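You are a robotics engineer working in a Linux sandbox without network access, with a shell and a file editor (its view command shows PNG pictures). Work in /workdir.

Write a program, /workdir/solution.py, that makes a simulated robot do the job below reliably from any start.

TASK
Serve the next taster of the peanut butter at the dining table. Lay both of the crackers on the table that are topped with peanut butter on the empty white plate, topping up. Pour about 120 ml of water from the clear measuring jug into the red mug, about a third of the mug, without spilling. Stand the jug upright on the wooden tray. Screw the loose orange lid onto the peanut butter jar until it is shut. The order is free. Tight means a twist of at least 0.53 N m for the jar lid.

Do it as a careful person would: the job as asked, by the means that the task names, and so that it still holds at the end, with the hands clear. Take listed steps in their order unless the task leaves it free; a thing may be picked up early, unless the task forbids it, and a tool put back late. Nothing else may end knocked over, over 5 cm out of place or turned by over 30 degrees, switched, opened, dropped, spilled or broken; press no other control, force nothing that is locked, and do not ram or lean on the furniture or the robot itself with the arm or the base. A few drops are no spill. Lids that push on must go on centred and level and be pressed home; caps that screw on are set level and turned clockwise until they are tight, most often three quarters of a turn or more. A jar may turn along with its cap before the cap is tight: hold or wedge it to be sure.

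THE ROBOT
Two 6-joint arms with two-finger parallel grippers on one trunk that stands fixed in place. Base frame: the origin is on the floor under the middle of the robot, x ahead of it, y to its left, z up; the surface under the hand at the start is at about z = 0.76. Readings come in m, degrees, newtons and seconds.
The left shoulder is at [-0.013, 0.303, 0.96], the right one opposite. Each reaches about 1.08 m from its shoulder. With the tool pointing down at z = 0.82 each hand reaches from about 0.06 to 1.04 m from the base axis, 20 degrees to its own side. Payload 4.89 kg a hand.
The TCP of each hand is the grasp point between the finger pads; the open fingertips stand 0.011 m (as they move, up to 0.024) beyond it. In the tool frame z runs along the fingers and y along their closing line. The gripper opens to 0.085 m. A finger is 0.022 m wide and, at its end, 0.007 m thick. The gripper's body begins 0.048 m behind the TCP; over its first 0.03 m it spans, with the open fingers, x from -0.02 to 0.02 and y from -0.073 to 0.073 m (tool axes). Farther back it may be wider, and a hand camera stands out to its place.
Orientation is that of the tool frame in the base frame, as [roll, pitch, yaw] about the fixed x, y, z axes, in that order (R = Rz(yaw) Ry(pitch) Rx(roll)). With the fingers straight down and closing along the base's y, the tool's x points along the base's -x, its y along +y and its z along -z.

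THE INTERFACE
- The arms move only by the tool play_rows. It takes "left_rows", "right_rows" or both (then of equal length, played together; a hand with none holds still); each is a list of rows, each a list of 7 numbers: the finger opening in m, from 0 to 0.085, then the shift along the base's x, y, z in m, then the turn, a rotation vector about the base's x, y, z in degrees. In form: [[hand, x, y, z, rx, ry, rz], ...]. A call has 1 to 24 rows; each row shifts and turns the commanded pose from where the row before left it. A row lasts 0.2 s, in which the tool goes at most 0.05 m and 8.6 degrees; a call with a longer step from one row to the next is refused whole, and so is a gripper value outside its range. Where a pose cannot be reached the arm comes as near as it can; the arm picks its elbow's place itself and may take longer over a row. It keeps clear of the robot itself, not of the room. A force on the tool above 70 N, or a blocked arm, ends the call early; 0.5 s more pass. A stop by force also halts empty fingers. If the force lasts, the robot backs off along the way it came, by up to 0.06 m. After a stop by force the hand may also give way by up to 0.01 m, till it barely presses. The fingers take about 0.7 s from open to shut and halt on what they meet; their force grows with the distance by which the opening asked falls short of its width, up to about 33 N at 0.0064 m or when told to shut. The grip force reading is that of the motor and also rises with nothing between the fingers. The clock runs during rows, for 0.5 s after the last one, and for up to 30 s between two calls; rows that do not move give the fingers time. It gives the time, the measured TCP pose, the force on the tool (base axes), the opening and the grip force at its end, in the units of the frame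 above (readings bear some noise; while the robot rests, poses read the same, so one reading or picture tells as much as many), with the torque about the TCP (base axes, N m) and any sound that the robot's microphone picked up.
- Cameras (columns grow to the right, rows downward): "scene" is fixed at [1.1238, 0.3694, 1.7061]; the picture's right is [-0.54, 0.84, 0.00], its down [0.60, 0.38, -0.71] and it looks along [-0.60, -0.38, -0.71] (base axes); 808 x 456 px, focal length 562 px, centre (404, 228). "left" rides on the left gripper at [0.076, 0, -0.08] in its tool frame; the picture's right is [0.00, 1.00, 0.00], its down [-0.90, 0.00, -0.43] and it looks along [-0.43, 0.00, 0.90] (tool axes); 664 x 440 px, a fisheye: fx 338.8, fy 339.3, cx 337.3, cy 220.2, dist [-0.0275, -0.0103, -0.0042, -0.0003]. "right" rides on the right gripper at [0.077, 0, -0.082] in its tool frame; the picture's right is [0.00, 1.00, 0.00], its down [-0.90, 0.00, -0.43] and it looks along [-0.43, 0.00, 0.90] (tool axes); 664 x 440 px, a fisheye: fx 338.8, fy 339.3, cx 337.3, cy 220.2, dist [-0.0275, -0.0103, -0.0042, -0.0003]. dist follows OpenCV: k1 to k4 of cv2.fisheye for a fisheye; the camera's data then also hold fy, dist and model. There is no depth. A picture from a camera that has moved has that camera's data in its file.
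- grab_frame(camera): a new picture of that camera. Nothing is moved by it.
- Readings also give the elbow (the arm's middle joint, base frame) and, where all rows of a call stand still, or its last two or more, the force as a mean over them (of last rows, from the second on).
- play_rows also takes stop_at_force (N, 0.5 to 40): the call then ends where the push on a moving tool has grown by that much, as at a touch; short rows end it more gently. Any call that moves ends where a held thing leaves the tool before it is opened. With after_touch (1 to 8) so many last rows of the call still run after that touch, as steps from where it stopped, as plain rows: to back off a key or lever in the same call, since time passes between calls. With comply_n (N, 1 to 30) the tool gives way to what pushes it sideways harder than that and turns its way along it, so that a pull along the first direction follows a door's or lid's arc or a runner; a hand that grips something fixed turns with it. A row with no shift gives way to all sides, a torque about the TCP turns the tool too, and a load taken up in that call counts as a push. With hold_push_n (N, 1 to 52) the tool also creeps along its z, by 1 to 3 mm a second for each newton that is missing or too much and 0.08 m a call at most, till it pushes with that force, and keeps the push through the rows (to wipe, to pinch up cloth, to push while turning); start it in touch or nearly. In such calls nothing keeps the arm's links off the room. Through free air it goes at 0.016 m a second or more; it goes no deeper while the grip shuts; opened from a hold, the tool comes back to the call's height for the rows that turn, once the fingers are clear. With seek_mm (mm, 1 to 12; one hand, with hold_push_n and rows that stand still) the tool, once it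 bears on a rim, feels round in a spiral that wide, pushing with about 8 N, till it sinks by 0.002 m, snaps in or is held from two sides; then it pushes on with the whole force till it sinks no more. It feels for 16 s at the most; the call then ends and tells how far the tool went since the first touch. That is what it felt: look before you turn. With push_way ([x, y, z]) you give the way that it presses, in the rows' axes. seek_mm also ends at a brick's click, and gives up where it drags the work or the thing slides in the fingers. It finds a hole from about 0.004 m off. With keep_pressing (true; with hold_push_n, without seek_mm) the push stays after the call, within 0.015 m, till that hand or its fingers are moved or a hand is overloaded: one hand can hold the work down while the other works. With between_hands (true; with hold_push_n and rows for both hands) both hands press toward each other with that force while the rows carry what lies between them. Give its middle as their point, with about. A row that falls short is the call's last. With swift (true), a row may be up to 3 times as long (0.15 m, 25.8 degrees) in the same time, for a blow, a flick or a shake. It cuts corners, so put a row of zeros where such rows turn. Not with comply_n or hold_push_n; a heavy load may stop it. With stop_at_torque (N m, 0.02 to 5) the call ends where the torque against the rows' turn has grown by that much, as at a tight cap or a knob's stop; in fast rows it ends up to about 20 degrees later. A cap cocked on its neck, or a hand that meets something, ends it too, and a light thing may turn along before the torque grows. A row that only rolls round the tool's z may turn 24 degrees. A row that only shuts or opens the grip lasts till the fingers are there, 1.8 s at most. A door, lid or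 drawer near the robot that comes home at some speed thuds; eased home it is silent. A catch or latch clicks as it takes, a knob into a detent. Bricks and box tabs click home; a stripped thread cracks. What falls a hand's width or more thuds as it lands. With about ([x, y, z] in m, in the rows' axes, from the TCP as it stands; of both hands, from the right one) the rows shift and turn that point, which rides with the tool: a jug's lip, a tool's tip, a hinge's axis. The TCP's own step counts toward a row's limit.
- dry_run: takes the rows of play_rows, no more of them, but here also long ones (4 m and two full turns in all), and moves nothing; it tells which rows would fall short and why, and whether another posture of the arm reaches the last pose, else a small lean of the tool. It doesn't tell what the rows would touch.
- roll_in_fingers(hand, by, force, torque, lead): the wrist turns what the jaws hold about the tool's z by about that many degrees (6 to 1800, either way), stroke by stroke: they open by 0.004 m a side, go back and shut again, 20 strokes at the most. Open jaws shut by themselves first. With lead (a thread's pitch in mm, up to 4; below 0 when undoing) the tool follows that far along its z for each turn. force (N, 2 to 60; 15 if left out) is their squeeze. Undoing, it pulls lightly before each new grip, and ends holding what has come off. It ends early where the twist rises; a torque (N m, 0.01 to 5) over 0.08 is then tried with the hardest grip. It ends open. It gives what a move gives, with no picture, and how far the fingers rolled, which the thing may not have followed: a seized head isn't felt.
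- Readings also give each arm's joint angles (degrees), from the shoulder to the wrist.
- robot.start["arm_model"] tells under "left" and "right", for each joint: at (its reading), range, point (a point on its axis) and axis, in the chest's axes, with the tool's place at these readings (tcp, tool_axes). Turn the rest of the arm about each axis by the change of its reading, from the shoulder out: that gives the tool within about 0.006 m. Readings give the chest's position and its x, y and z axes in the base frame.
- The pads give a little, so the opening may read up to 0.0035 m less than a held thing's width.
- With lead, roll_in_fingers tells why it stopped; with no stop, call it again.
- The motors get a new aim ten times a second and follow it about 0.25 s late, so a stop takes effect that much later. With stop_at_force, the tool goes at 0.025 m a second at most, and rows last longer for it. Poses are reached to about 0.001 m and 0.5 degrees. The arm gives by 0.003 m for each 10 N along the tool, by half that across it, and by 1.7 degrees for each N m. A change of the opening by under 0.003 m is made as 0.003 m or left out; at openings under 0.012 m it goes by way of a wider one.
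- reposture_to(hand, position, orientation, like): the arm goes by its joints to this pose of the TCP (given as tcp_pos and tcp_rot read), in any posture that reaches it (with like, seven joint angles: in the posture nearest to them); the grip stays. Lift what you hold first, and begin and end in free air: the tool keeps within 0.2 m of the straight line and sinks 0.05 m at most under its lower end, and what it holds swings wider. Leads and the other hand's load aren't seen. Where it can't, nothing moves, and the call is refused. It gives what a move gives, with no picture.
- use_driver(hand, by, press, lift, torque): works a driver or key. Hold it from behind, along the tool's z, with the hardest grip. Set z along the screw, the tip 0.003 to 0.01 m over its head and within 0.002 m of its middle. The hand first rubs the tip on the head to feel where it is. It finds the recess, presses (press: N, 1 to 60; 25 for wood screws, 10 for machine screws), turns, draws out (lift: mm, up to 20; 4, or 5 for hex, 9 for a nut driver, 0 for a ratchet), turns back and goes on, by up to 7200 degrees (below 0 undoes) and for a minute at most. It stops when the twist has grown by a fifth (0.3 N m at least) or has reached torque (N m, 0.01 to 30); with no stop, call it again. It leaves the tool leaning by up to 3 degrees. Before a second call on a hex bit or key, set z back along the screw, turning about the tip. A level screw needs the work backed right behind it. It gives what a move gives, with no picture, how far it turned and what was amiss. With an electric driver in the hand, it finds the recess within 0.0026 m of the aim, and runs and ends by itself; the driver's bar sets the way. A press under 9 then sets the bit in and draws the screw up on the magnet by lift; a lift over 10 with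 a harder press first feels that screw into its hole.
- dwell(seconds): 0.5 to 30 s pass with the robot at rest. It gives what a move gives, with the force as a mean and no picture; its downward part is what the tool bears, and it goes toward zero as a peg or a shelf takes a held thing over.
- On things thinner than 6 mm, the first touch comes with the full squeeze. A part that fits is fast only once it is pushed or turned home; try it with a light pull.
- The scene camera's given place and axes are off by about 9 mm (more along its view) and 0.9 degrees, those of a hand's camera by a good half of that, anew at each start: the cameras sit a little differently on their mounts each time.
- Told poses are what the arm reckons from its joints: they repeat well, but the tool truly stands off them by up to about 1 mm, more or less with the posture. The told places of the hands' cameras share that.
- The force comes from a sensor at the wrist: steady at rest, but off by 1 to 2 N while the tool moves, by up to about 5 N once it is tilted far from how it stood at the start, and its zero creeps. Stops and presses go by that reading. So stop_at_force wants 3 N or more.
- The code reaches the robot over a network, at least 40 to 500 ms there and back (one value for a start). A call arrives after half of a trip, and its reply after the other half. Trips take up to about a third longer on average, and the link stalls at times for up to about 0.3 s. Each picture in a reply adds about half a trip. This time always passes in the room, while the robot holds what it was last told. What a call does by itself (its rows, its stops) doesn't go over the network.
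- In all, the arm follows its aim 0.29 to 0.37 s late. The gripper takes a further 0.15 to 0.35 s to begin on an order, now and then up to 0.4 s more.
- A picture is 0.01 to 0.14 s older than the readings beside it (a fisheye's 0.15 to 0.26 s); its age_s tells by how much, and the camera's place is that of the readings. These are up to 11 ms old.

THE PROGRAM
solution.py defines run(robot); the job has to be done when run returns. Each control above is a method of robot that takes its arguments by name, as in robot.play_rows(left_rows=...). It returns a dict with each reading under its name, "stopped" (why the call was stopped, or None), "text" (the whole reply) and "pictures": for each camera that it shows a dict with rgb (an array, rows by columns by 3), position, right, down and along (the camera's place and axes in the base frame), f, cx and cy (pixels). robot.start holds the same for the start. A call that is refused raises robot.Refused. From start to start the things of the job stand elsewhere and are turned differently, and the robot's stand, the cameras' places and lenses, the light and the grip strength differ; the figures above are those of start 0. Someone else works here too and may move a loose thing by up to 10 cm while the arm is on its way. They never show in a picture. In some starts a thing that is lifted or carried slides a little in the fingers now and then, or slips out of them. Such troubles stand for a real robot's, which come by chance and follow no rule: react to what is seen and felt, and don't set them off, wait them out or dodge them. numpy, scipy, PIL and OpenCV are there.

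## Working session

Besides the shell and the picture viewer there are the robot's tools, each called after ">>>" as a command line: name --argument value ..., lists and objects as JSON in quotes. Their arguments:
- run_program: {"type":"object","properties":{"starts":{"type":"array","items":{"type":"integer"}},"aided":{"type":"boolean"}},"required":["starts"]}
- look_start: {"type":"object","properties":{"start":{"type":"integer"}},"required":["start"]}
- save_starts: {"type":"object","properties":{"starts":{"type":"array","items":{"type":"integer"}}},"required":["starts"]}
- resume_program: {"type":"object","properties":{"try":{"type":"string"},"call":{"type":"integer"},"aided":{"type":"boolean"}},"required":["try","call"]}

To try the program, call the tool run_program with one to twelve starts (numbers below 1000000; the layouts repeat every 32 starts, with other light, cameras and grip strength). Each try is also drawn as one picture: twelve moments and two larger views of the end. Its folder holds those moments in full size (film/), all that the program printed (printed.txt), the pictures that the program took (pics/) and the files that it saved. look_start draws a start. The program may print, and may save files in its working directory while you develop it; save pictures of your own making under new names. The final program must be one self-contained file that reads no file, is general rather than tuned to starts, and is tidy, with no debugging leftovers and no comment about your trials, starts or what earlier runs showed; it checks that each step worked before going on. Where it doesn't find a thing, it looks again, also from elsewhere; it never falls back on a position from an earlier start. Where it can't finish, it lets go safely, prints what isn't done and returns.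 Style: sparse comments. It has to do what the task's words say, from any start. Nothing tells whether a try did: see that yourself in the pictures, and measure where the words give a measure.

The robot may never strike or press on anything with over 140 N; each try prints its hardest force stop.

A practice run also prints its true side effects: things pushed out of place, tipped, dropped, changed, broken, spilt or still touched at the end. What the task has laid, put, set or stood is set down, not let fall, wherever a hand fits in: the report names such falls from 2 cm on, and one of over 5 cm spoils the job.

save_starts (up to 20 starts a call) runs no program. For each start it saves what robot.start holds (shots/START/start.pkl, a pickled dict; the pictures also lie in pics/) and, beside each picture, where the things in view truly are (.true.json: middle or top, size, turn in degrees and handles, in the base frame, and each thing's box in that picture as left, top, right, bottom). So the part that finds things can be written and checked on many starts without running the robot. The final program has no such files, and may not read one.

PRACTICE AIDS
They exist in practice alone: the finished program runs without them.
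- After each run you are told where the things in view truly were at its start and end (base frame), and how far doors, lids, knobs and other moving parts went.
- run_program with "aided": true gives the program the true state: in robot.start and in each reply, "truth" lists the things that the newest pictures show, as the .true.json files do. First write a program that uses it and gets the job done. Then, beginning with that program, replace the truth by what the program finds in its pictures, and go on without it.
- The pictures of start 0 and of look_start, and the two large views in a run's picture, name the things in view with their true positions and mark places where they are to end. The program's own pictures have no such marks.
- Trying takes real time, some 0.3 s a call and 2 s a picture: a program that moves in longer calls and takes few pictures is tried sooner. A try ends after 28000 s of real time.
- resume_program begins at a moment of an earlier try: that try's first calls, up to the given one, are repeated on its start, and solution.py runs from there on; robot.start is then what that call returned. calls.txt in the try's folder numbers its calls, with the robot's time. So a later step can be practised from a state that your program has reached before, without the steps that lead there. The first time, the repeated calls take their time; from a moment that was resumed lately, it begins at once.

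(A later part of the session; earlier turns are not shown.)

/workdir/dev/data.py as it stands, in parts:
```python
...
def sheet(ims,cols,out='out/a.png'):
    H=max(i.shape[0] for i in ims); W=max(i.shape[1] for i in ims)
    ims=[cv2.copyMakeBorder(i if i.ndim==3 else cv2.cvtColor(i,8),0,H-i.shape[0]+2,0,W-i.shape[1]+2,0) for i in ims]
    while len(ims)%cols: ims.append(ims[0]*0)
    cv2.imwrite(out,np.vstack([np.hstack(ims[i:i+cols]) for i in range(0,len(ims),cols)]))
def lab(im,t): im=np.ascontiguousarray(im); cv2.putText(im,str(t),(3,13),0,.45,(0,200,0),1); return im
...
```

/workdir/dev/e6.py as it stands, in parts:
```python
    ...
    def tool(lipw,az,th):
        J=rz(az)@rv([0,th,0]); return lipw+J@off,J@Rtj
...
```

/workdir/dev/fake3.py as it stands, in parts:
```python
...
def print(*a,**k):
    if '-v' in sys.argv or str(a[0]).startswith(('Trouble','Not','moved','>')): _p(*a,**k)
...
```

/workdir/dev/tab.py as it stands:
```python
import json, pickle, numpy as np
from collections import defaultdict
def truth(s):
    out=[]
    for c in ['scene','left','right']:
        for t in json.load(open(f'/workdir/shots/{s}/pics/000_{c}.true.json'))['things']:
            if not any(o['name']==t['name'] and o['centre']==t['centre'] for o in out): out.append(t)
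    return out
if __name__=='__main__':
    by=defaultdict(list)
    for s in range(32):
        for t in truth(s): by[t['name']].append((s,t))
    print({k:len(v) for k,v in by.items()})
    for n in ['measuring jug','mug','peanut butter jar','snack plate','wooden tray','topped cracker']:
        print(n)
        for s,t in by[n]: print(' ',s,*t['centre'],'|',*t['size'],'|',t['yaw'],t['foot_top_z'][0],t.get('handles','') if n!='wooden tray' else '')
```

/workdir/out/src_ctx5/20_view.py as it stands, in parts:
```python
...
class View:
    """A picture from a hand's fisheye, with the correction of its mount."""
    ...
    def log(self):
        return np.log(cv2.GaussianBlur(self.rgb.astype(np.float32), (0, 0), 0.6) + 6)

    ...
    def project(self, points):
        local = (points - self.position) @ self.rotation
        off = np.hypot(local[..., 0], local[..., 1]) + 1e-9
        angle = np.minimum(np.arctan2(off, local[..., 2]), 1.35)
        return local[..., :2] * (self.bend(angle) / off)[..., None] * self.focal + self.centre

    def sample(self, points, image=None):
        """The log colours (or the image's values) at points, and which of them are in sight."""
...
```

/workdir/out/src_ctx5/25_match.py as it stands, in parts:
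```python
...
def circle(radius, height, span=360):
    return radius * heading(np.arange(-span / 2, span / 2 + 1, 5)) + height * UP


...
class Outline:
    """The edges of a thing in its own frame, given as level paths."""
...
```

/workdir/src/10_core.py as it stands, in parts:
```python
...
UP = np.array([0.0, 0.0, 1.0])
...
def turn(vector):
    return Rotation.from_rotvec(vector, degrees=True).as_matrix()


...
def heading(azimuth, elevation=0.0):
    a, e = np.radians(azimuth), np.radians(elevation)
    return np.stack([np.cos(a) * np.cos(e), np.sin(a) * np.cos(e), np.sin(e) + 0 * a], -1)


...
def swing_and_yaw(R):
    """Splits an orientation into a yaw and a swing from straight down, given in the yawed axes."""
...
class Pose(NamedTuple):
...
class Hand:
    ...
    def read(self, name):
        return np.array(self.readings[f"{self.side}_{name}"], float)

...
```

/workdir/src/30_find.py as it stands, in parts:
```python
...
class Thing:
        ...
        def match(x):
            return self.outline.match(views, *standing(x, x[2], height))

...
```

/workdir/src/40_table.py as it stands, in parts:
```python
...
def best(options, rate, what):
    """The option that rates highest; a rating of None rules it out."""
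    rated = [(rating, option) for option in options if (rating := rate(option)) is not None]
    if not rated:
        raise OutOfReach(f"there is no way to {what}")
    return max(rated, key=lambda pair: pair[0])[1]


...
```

```bash
cd /workdir
cat > dev/m4.py <<'E'
exec(open('/workdir/dev/data.py').read())
import re
def load(d):
    L=pickle.load(open(d+'/log.pkl','rb'))['log']; txt=open(d+'/log.txt').read()
    M={h:np.array([float(x) for x in re.search(rf'mount {h} \[(.*?)\]',txt).group(1).split()])*[1e-3,1e-3,1e-3,1,1,1] for h in('left','right') if f'mount {h}' in txt}
    return L,M
def view(e,M):
    p=dict(e['pic']); p['rgb']=cv2.imdecode(p['png'],1); return View(p,M[e['opt']['camera']])
def toolof(e,h='right'):
    st=e['state']; return Pose(np.array(st[h+'_tcp_pos']),Rotation.from_euler('xyz',st[h+'_tcp_rot'],degrees=True).as_matrix())
if __name__=='__main__' and 'm4' in sys.argv[0]:
  zs=np.arange(-.006,.034,.002); ims=[]
  for d in sorted(glob.glob('runs/023_start*')):
    L,M=load(d); k=0
    for e in L:
        if 'pic' in e and 'check_hold' in e['stack'] and 'seize' in e['stack']:
            t=[t for t in e['truth'] if t['name']=='peanut butter jar']; 
            if not t or k>2: continue
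            k+=1; t=t[0]; v=view(e,M); tool=toolof(e); shut='return_jar' in e['stack']; yaw=swing_and_yaw(tool.rotation)[1]
            lev=.085 if shut else .066; slide=tool.position[2]-lev-(t['centre'][2]-.048)
            o=Outline(circle(.0361,.102,100),circle(.0361,.084,100)) if shut else Outline(circle(.0317,.095,100),circle(.0313,.084,100),circle(.0348,.073,100))
            S=np.array([max(o.match([v],tool.position-(lev+z)*UP+dx*heading(yaw),turn(yaw*UP)) for dx in np.arange(-.004,.0041,.001)) for z in zs])
            print(d[-7:],e['n'],shut,'slide',round(slide*1e3),'best',round(zs[S.argmax()]*1e3),' '.join(f'{int(s*100):2d}' for s in S),'F',e['state']['right_force'][2])
            if k==1 or shut: ims.append(lab(v.rgb[150:,180:500,::-1],d[-7:]))
  sheet(ims,6)
E
python3 dev/m4.py
```

```text
_start0 151 False slide 0 best -4 69 75 70 74 67 67 69 71 71 63 63 61 63 64 64 65 70 70 72 71 F -2.5
_start0 179 False slide 0 best -4 79 82 76 77 68 67 65 62 59 63 64 64 62 64 62 64 65 64 67 70 F -2.9
_start0 354 True slide 1 best 2 83 87 85 87 88 87 85 84 81 85 85 84 83 85 87 86 85 84 88 87 F -2.3
_start1 141 False slide 0 best -6 79 77 76 65 63 60 57 55 58 55 51 53 52 55 57 57 58 60 65 69 F -3.8
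_start1 340 True slide 1 best 18 78 78 85 88 87 84 83 82 83 86 86 88 90 89 87 88 88 88 90 89 F -4.3
_start1 354 True slide 0 best 16 78 84 86 85 86 87 86 85 88 89 91 91 91 90 88 88 90 91 90 89 F -4.3
start10 143 False slide 1 best -6 88 84 84 79 76 86 85 84 80 70 68 67 66 71 75 74 75 78 84 88 F -2.8
start10 157 False slide 0 best 6 88 86 82 78 78 90 91 88 85 80 74 62 58 63 73 75 75 75 77 78 F -3.5
start10 331 True slide 0 best 26 80 82 84 87 87 88 89 91 91 91 79 84 89 89 88 91 91 91 90 89 F -3.2
start13 200 False slide 0 best -2 78 81 85 78 72 71 70 75 69 63 56 59 59 70 69 67 69 71 79 78 F -3.9
start13 214 False slide 0 best -6 80 79 75 71 70 76 80 78 78 77 66 66 58 63 65 70 70 73 73 74 F -3.9
start13 228 False slide 0 best -4 81 82 77 68 72 72 74 79 80 78 66 66 56 58 64 70 69 70 72 74 F -3.5
start19 175 False slide 0 best -4 88 89 86 81 76 74 75 74 71 69 59 59 56 60 63 63 65 67 69 70 F -3.3
start19 189 False slide 0 best -6 88 87 83 78 73 78 79 76 72 72 62 61 57 59 65 65 65 71 74 75 F -3.2
start19 203 False slide -1 best -6 84 81 78 74 68 67 69 69 67 58 58 57 57 61 65 66 66 71 75 77 F -3.6
start24 138 False slide 2 best -4 89 90 77 73 76 76 72 77 62 62 61 62 60 62 68 67 70 73 74 74 F -3.0
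start24 152 False slide 1 best -4 82 82 79 74 72 72 76 68 59 60 62 61 59 60 65 66 69 74 77 79 F -3.2
start24 166 False slide 1 best -6 87 85 83 69 73 73 74 75 66 62 62 62 61 62 61 67 70 72 72 73 F -3.5
_start4 161 False slide 1 best -4 73 76 74 69 68 70 69 70 72 65 66 65 64 66 66 67 67 67 73 74 F -3.6
_start4 175 False slide 0 best 32 72 75 71 67 70 69 68 68 68 68 64 65 63 68 68 67 66 69 74 76 F -3.6
_start4 189 False slide 0 best -4 76 77 77 68 68 67 69 69 72 70 66 61 62 70 69 69 69 69 70 73 F -3.5
_start5 144 False slide 0 best -6 89 86 87 83 80 70 70 71 74 65 64 65 66 69 69 71 74 75 78 80 F -3.6
_start5 310 True slide 0 best 26 77 80 76 80 85 87 87 85 82 85 87 85 86 87 88 87 89 87 87 86 F -3.9
_start5 324 True slide 0 best 26 82 80 80 83 83 82 84 85 86 84 84 83 84 86 85 85 87 86 84 86 F -3.8
```

View /workdir/out/a.png

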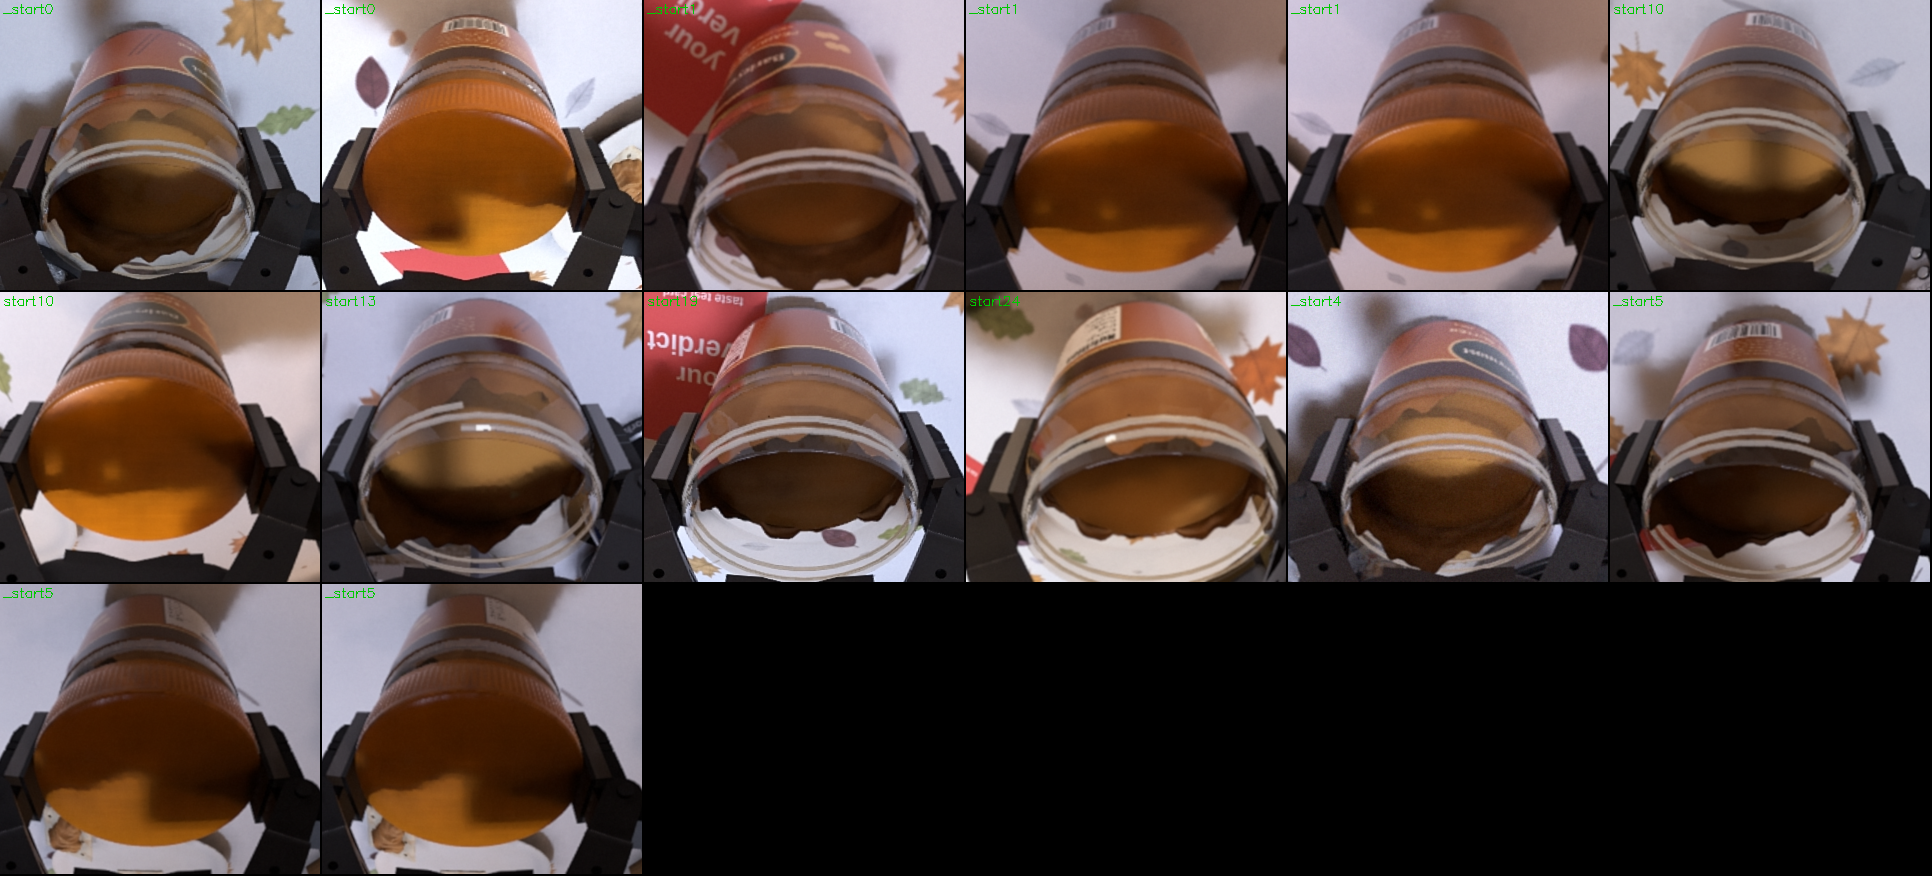

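```bash
cd /workdir && cat > dev/m5.py <<'E'
exec(open('/workdir/dev/m4.py').read())
ims=[]
for s,n0 in ((5,183),(24,215),(0,197)):
    L,M=load(f'runs/023_start{s}'); best=[]
    for e in L:
        if 'pic' in e and e['n']>n0:
            for t in e['truth']:
                if t['name']=='topped cracker' and (t['tilt']>0 or t['centre'][2]>.77):
                    v=view(e,M); uv=v.project(np.array(t['centre'])); dist=np.linalg.norm(v.position-t['centre'])
                    if v.sample(np.array([t['centre']]))[1][0]: best.append((dist,e['n'],uv,v,t))
    for dist,n,uv,v,t in sorted(best,key=lambda b:b[0])[:3]:
        print(s,n,round(dist,2),t); u,w=np.clip(uv.astype(int),[100,100],[564,340]); ims.append(lab(cv2.resize(v.rgb[w-100:w+100,u-100:u+100,::-1],None,fx=1.6,fy=1.6),f'{s} {n}'))
sheet(ims,5)
E
python3 dev/m5.py
```

```text
5 188 0.23 {'name': 'topped cracker', 'centre': [0.631, -0.13, 0.778], 'size': [0.053, 0.053, 0.004], 'yaw': -156.0, 'tilt': 26, 'foot_top_z': [0.76, 0.796]}
5 331 0.37 {'name': 'topped cracker', 'centre': [0.631, -0.13, 0.778], 'size': [0.053, 0.053, 0.004], 'yaw': -156.0, 'tilt': 26, 'foot_top_z': [0.76, 0.796]}
5 348 0.38 {'name': 'topped cracker', 'centre': [0.631, -0.13, 0.778], 'size': [0.053, 0.053, 0.004], 'yaw': -156.0, 'tilt': 26, 'foot_top_z': [0.76, 0.796]}
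0 212 0.14 {'name': 'topped cracker', 'centre': [0.584, -0.096, 0.803], 'size': [0.053, 0.053, 0.004], 'yaw': 24.0, 'tilt': 0, 'foot_top_z': [0.8, 0.805]}
0 264 0.23 {'name': 'topped cracker', 'centre': [0.584, -0.096, 0.771], 'size': [0.053, 0.053, 0.004], 'yaw': 25.0, 'tilt': 6, 'foot_top_z': [0.766, 0.776]}
0 339 0.23 {'name': 'topped cracker', 'centre': [0.584, -0.096, 0.771], 'size': [0.053, 0.053, 0.004], 'yaw': 25.0, 'tilt': 6, 'foot_top_z': [0.766, 0.776]}
```

View /workdir/out/a.png

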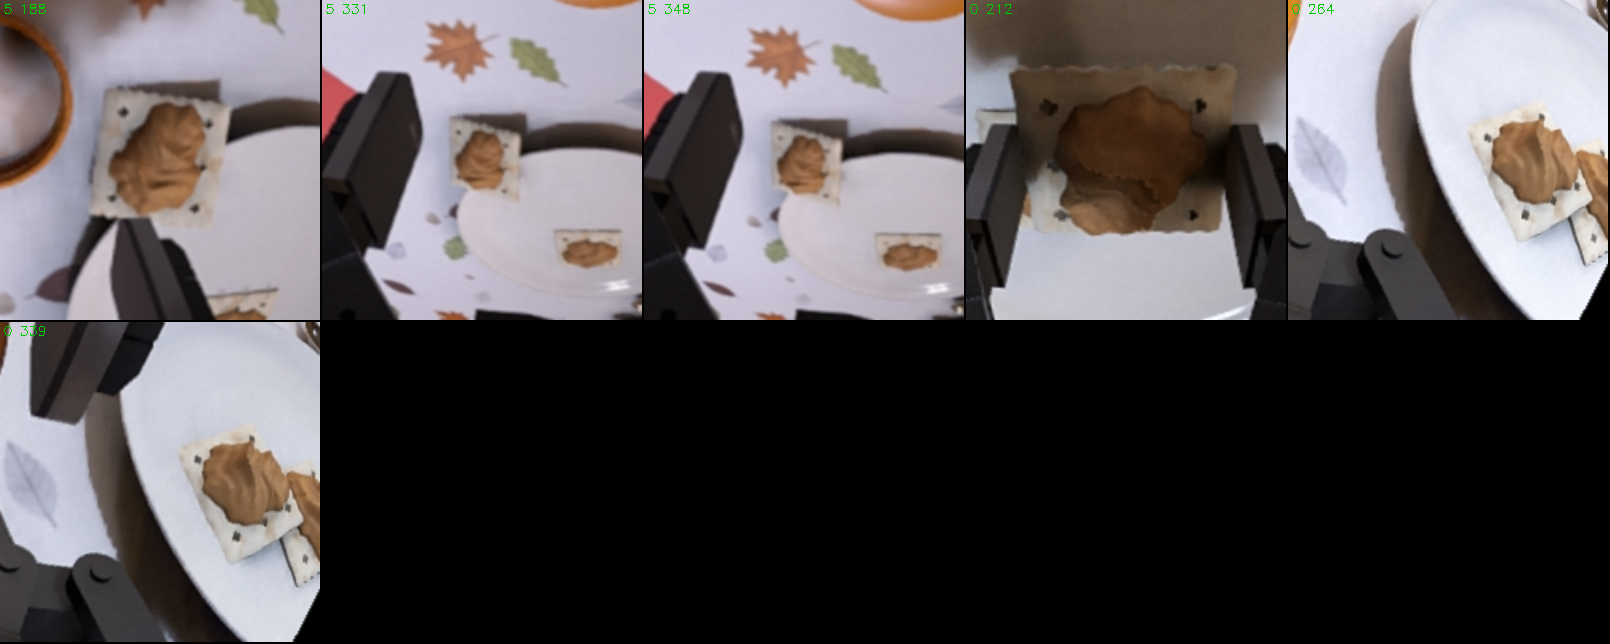

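```bash
cd /workdir && python3 - <<'E'
import sys; sys.path.insert(0,'/workdir/dev')
from tab import truth
import numpy as np, collections
D=collections.defaultdict(list)
for n in range(32):
    T=truth(n); p=np.array([t for t in T if t['name']=='snack plate'][0]['centre'])
    for t in T:
        c=t.get('centre') or t.get('top')
        if c is not None: D[t['name']].append(np.r_[np.array(c)[:2]-p[:2],c[2]-.76,t.get('size',[0,0,0])])
for k,v in D.items():
    v=np.array(v); 
    if v[:,1].max()>-.5: print(k,len(v),v[:,:3].min(0).round(2),v[:,:3].max(0).round(2),v[0,3:])
E
```

```text
topped cracker 64 [-0.15 -0.48  0.  ] [ 0.08 -0.08  0.  ] [0.053 0.053 0.004]
snack plate 32 [0.   0.   0.01] [0.   0.   0.01] [0.2   0.197 0.02 ]
measuring jug 32 [-0.35 -0.25  0.07] [-0.18  0.03  0.07] [0.173 0.12  0.145]
mug 40 [-0.36  0.07  0.05] [0.07 0.34 0.05] [0.116 0.078 0.095]
wooden tray 32 [-0.32  0.36  0.03] [-0.14  0.52  0.03] [0.34  0.25  0.062]
peanut butter jar 32 [-0.11 -0.49  0.05] [ 0.3  -0.05  0.05] [0.072 0.071 0.096]
peanut butter dollop 36 [-0.15 -0.46  0.01] [ 0.01 -0.09  0.01] [0. 0. 0.]
jar lid 8 [-0.02 -0.18  0.01] [ 0.03 -0.16  0.01] [0.073 0.073 0.018]
teaspoon 9 [0.08 0.16 0.01] [0.14 0.17 0.01] [0.14  0.029 0.014]
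tasting card 7 [ 0.05 -0.24  0.  ] [ 0.05 -0.24  0.  ] [0. 0. 0.]
```

View /workdir/runs/023_start10/film.png

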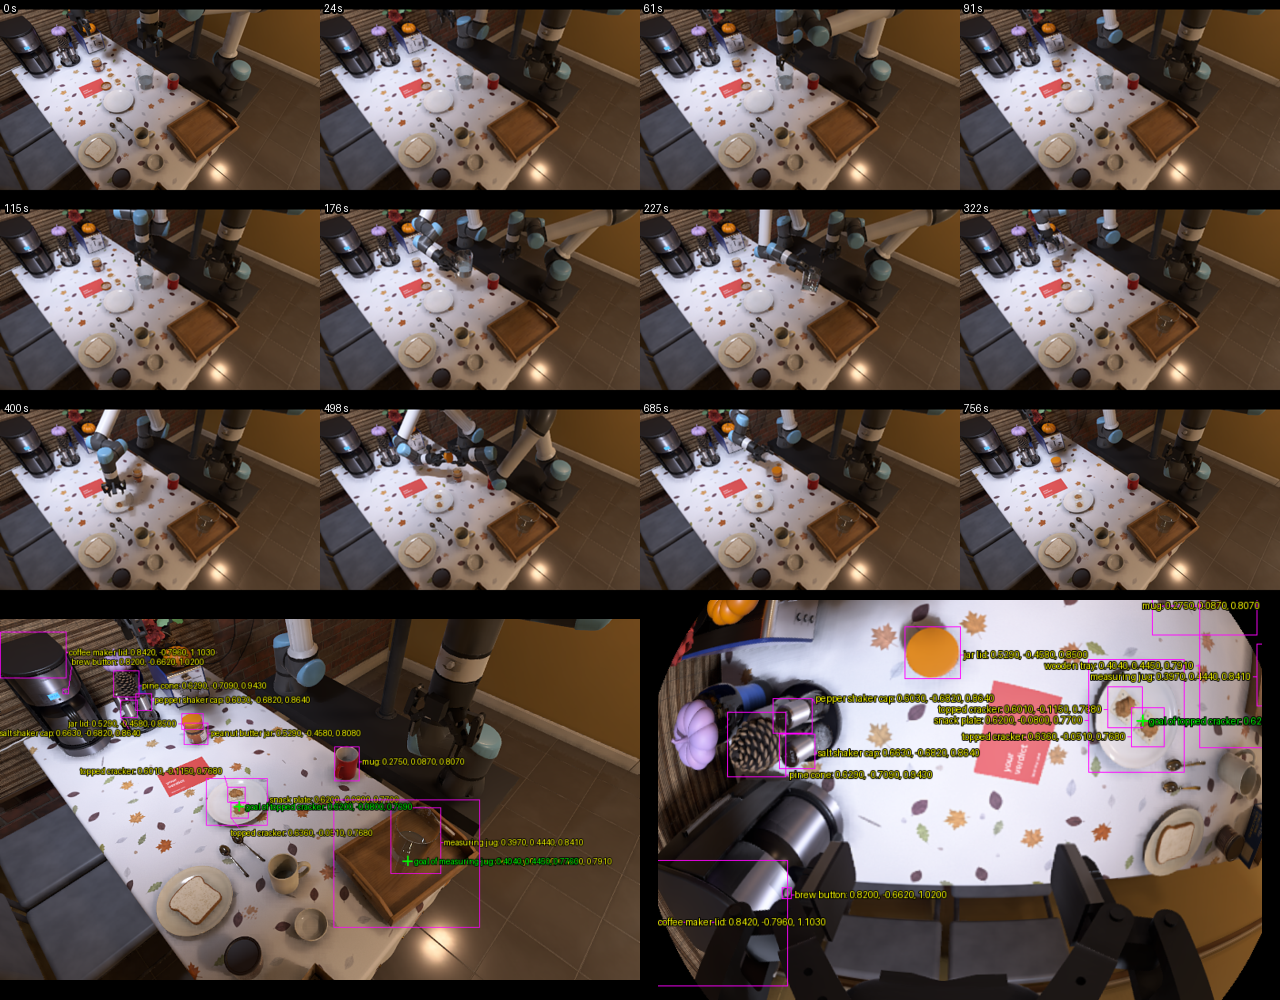

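```bash
cd /workdir && wc -l src/*.py && cat build.sh && cat src/10_core.py
```

```text
  345 src/10_core.py
  143 src/20_view.py
  123 src/25_match.py
  316 src/30_find.py
  295 src/40_table.py
  494 src/50_job.py
 1716 total
#!/bin/bash
# build.sh dev|final [extra files]
cd /workdir; m=$1; shift
case $m in
 final) cat src/*.py > solution.py;;
 dev) cat src/*.py "$@" dev/rec.py > solution.py;;
 exp) cat src/[123]*.py "$@" dev/rec.py > solution.py;;
esac
python3 -m py_compile solution.py && wc -l solution.py
"""Serve the peanut butter taster: pour the water, lay the crackers, shut the jar.

Lengths are in metres and angles in degrees, in the robot's base frame.
"""
from functools import cached_property
from itertools import product
from typing import NamedTuple

import cv2
import numpy as np
from scipy import ndimage
from scipy.optimize import least_squares, minimize
from scipy.spatial.transform import Rotation

TABLE = 0.76
UP = np.array([0.0, 0.0, 1.0])
OPEN = 0.085


class Trouble(Exception):
    """A step did not work."""


class OutOfReach(Trouble):
    """An arm has no way to do what it should."""


# ---------------------------------------------------------------- geometry

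def turn(vector):
    return Rotation.from_rotvec(vector, degrees=True).as_matrix()


def turn_vector(R):
    return Rotation.from_matrix(R).as_rotvec(degrees=True)


def unit(v):
    return np.asarray(v, float) / np.linalg.norm(v)


def heading(azimuth, elevation=0.0):
    a, e = np.radians(azimuth), np.radians(elevation)
    return np.stack([np.cos(a) * np.cos(e), np.sin(a) * np.cos(e), np.sin(e) + 0 * a], -1)


def azimuth_of(v):
    return np.degrees(np.arctan2(v[1], v[0]))


def wrap(angle, period=360):
    return (angle + period / 2) % period - period / 2


def apart(a, b):
    return np.hypot(a[0] - b[0], a[1] - b[1])


def at_height(p, height):
    return np.array([p[0], p[1], TABLE + height])


def frame(z, x):
    z = unit(z)
    x = unit(x - z * np.dot(x, z))
    return np.column_stack([x, np.cross(z, x), z])


def downward(yaw, lean=0.0):
    """Fingers down, camera toward yaw, leant about the closing line."""
    return frame(-UP, heading(yaw)) @ turn([0, lean, 0])


def swing_and_yaw(R):
    """Splits an orientation into a yaw and a swing from straight down, given in the yawed axes."""
    axis = np.cross(-UP, R[:, 2])
    sine = np.linalg.norm(axis)
    swing = axis / max(sine, 1e-9) * np.degrees(np.arctan2(sine, -R[2, 2]))
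    yaw = azimuth_of(turn(-swing) @ R[:, 0])
    return swing @ turn(yaw * UP), yaw


class Pose(NamedTuple):
    position: np.ndarray
    rotation: np.ndarray

    def __matmul__(self, other):
        return Pose(self.position + self.rotation @ other.position, self.rotation @ other.rotation)

    @property
    def inverse(self):
        return Pose(-self.position @ self.rotation, self.rotation.T)

    @property
    def height(self):
        return self.position[2] - TABLE

    def raised(self, by):
        return Pose(self.position + by * UP, self.rotation)

    def backed(self, by):
        return Pose(self.position - by * self.rotation[:, 2], self.rotation)


def standing(place, yaw=0.0, height=0.0):
    return Pose(at_height(place, height), turn(yaw * UP))


def overhead(place, height, yaw):
    return Pose(at_height(place, height), downward(yaw))


class Line:
    """A straight way between two poses; calling it with 0..1 gives a pose."""

    def __init__(self, start, goal, far_round=False):
        self.start, self.shift = start[0], goal[0] - start[0]
        self.swing, self.yaw = swing_and_yaw(start[1])
        swing, yaw = swing_and_yaw(goal[1])
        self.tip, self.spin = swing - self.swing, wrap(yaw - self.yaw)
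        if far_round:
            self.spin -= np.copysign(360, self.spin)

    def __call__(self, s):
        return Pose(self.start + s * self.shift,
                    turn((self.yaw + s * self.spin) * UP) @ turn(self.swing + s * self.tip) @ downward(0))

    def steps(self, shift, angle):
        return max(np.linalg.norm(self.shift) / shift,
                   (np.linalg.norm(self.tip) + abs(self.spin)) / angle, 0.01)


def clearance(balls, posts):
    """Least gap between balls (x, y, z, radius) and upright posts (x, y, radius, top)."""
    b, p = np.asarray(balls)[:, None], np.asarray(posts)[None]
    side = np.linalg.norm(b[..., :2] - p[..., :2], axis=-1) - p[..., 2]
    above = b[..., 2] - p[..., 3]
    gap = np.where((side > 0) & (above > 0), np.hypot(side, above), np.maximum(side, above))
    return (gap - b[..., 3]).min()


def separation(balls, others):
    a, b = balls[:, None], others[None]
    return (np.linalg.norm(a[..., :3] - b[..., :3], axis=-1) - a[..., 3] - b[..., 3]).min()


# ---------------------------------------------------------------- arms

class Chain:
    """Kinematics of one arm."""
    JOINTS = [0, 1, 3, 4, 5, 6]

    def __init__(self, model, chest):
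        self.rest, self.limits, self.points, self.axes = (
            np.array(model[key], float)[self.JOINTS] for key in ("at", "range", "point", "axis"))
        self.points += chest
        self.axes /= np.linalg.norm(self.axes, axis=1, keepdims=True)
        self.tcp = np.array(model["tcp"]) + chest
        self.tool = Rotation.from_matrix(np.array(model["tool_axes"]).T).as_matrix()

    def forward(self, q):
        R, t, points, axes = np.eye(3), np.zeros(3), [], []
        for point, axis, step in zip(self.points, self.axes, turn(self.axes * (q - self.rest)[:, None])):
            points.append(R @ point + t)
            axes.append(R @ axis)
            t, R = t + R @ (point - step @ point), R @ step
        return R @ self.tcp + t, R @ self.tool, np.array(points), np.array(axes)

    def inverse(self, pose, q):
        for _ in range(25):
            p, R, points, axes = self.forward(q)
            error = np.r_[pose[0] - p, 0.3 * np.radians(turn_vector(pose[1] @ R.T))]
            if np.linalg.norm(error) < 3e-4:
                return q
            J = np.vstack([np.cross(axes, p - points).T, 0.3 * axes.T])
            step = np.degrees(np.linalg.solve(J.T @ J + 1e-5 * np.eye(6), J.T @ error))
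            q = q + step * min(1, 20 / np.abs(step).max())
        return None

    def margin(self, q):
        """Degrees to the nearest joint stop or to the stretched or folded elbow."""
        fold = 148 if q[3] > 230 else min(141 + 0.28 * max(q[3] - 90, 0), 158)
        return min((q - self.limits[:, 0]).min(), (self.limits[:, 1] - q).min(), q[2] - 10, fold - q[2])

    def trace(self, poses, q):
        """The joint angles at each of these close poses, or None if one is out of reach."""
        angles = []
        for pose in poses:
            before, q = q, self.inverse(pose, q)
            if (q is None or self.margin(q) < 1.5 or np.abs(q - before).max() > 45
                    or apart(pose[0], self.points[0]) < 0.25):
                return None
            angles.append(q)
        return angles

    def route(self, q, goal):
        """The straight way from joint angles q to a pose and the angles along it, or None."""
        start = self.forward(q)[:2]
        for far_round in (False, True):
            line = Line(start, goal, far_round)
            count = int(np.ceil(line.steps(0.04, 13)))
            angles = self.trace([line((i + 1) / count) for i in range(count)], q)
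            if angles:
                return line, angles
        return None

    def balls(self, q, opening, load=()):
        """The forearm, wrist, camera and fingers as balls, with those of a load in the tool's frame."""
        p, R, points, _ = self.forward(q)
        y = opening / 2
        half = [(0.006, y + 0.003, 0.009, 0.006), (-0.006, y + 0.003, 0.009, 0.006),
                (0, y + 0.006, -0.012, 0.012), (0, y + 0.014, -0.036, 0.018), (0, 0.053, -0.065, 0.023)]
        hand = np.array(half + [(a, -b, c, r) for a, b, c, r in half] + [
            (0, 0, -0.08, 0.032), (0, 0, -0.125, 0.045), (0, 0, -0.18, 0.045), (0, 0, -0.242, 0.055),
            (0.078, 0, -0.092, 0.03), *load])
        hand[:, :3] = p + hand[:, :3] @ R.T
        forearm = [np.r_[points[3] + s * (points[2] - points[3]), 0.055] for s in (0, 0.25, 0.5)]
        return np.vstack([hand, forearm, np.r_[points[4], 0.06]])

    def upper_balls(self, q):
        """The base, upper arm and elbow."""
        _, _, (base, shoulder, elbow, wrist, *_), _ = self.forward(q)
        middles = [at_height(base, 0.1), at_height(base, 0.2), *np.linspace(shoulder, elbow, 5), (3 * elbow + wrist) / 4]
        return np.array([(*middle, 0.085) for middle in middles])


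class Hand:
    """One arm with its gripper and camera. Both hands share the latest readings."""

    def __init__(self, robot, side, readings):
        self.robot, self.side, self.readings = robot, side, readings
        self.chain = Chain(robot.start["arm_model"][side], np.array(robot.start["chest position"]))
        self.opening = OPEN
        self.mount = np.zeros(6)
        self.load = None    # the thing that is carried
        self.grasp = None   # the tool's pose in that thing's frame

    def read(self, name):
        return np.array(self.readings[f"{self.side}_{name}"], float)

    @property
    def pose(self):
        return Pose(self.read("tcp_pos"), Rotation.from_euler("xyz", self.read("tcp_rot"), degrees=True).as_matrix())

    @property
    def yaw(self):
        return swing_and_yaw(self.pose.rotation)[1]

    @property
    def joints(self):
        return self.read("joint angles")[Chain.JOINTS]

    @property
    def width(self):
        return float(self.read("grip_width"))

    @property
    def burden(self):
        return self.load.balls(self.grasp) if self.load else ()

    @property
    def balls(self):
        return np.vstack([self.chain.balls(self.joints, self.opening, self.burden), self.chain.upper_balls(self.joints)])

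    def plan(self, poses, q=None):
        """The joint angles all along the straight ways through these poses, or None."""
        angles = [self.joints if q is None else q]
        for pose in poses:
            route = self.chain.route(angles[-1], pose)
            if route is None:
                return None
            angles += route[1]
        return angles[1:]

    def note(self, reply):
        self.readings.update(reply)
        if self.load:
            self.load.stand(self.pose @ self.grasp.inverse)

    def play(self, rows, **options):
        """Returns whether the touch or twist that was asked for stopped the rows."""
        rows = [[float(v) for v in row] for row in rows]
        reply = self.robot.play_rows(**{f"{self.side}_rows": rows}, **options)
        self.note(reply)
        self.opening = rows[-1][0]
        why = reply["stopped"]
        if self.load and ((why and "left the tool" in why) or self.width < self.load.squeeze + 0.001):
            lost, self.load = self.load, None
            raise Trouble(f"the {lost.name} slipped out of the {self.side} hand")
        if why and "asked" not in why and "seek_mm" not in options:
            raise Trouble(why)
        if not why and any("out of reach" in key for key in reply):
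            raise Trouble(f"the {self.side} arm fell short")
        return bool(why)

    def sweep(self, way, steps, still=1, **options):
        """Follows way(0..1) in about so many rows, easing in and out."""
        calls = int(np.ceil(steps / 19))
        p, R = self.pose
        for call in range(calls):
            count = int(np.ceil(steps / calls)) + 2
            speed = np.minimum(np.minimum(np.arange(1, count + 1), np.arange(count, 0, -1)), 3)
            rows = []
            for s in (call + np.cumsum(speed) / speed.sum()) / calls:
                p1, R1 = way(s)
                rows.append([self.opening, *(p1 - p), *turn_vector(R1 @ R.T)])
                p, R = p1, R1
            if call == calls - 1:
                rows += [[self.opening] + [0] * 6] * still
            if self.play(rows, **options):
                return True
        return False

    def move(self, goal, pace=1.0, still=1, **options):
        route = self.chain.route(self.joints, goal)
        if route is None:
            raise OutOfReach(f"the {self.side} arm cannot reach {np.round(goal.position, 2)}")
        line = Line(self.pose, goal, far_round=abs(route[0].spin - Line(self.pose, goal).spin) > 180)
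        return self.sweep(line, line.steps(0.045 * pace, 8 * pace), still, **options)

    def approach(self, goal):
        """The last stretch to a grasp, on which nothing may be touched."""
        if self.move(goal, pace=0.2, stop_at_force=8):
            raise Trouble(f"the {self.side} fingers met something")

    def feel(self, depth, force):
        """Creeps down until something is touched; returns whether it was."""
        count = int(np.clip(np.ceil(depth / 0.003), 1, 24))
        return self.play([[self.opening, 0, 0, -depth / count, 0, 0, 0]] * count, stop_at_force=force)

    def grip(self, opening):
        self.play([[opening] + [0] * 6] * 3)
        return self.width

    def release(self, opening=OPEN):
        self.load = None
        self.grip(opening)

    def wait(self, seconds=0.5):
        self.note(self.robot.dwell(seconds=seconds))

    def look(self, steady=False):
        if not steady:
            self.wait()
        return View(self.robot.grab_frame(camera=self.side)["pictures"][self.side], self.mount)
```

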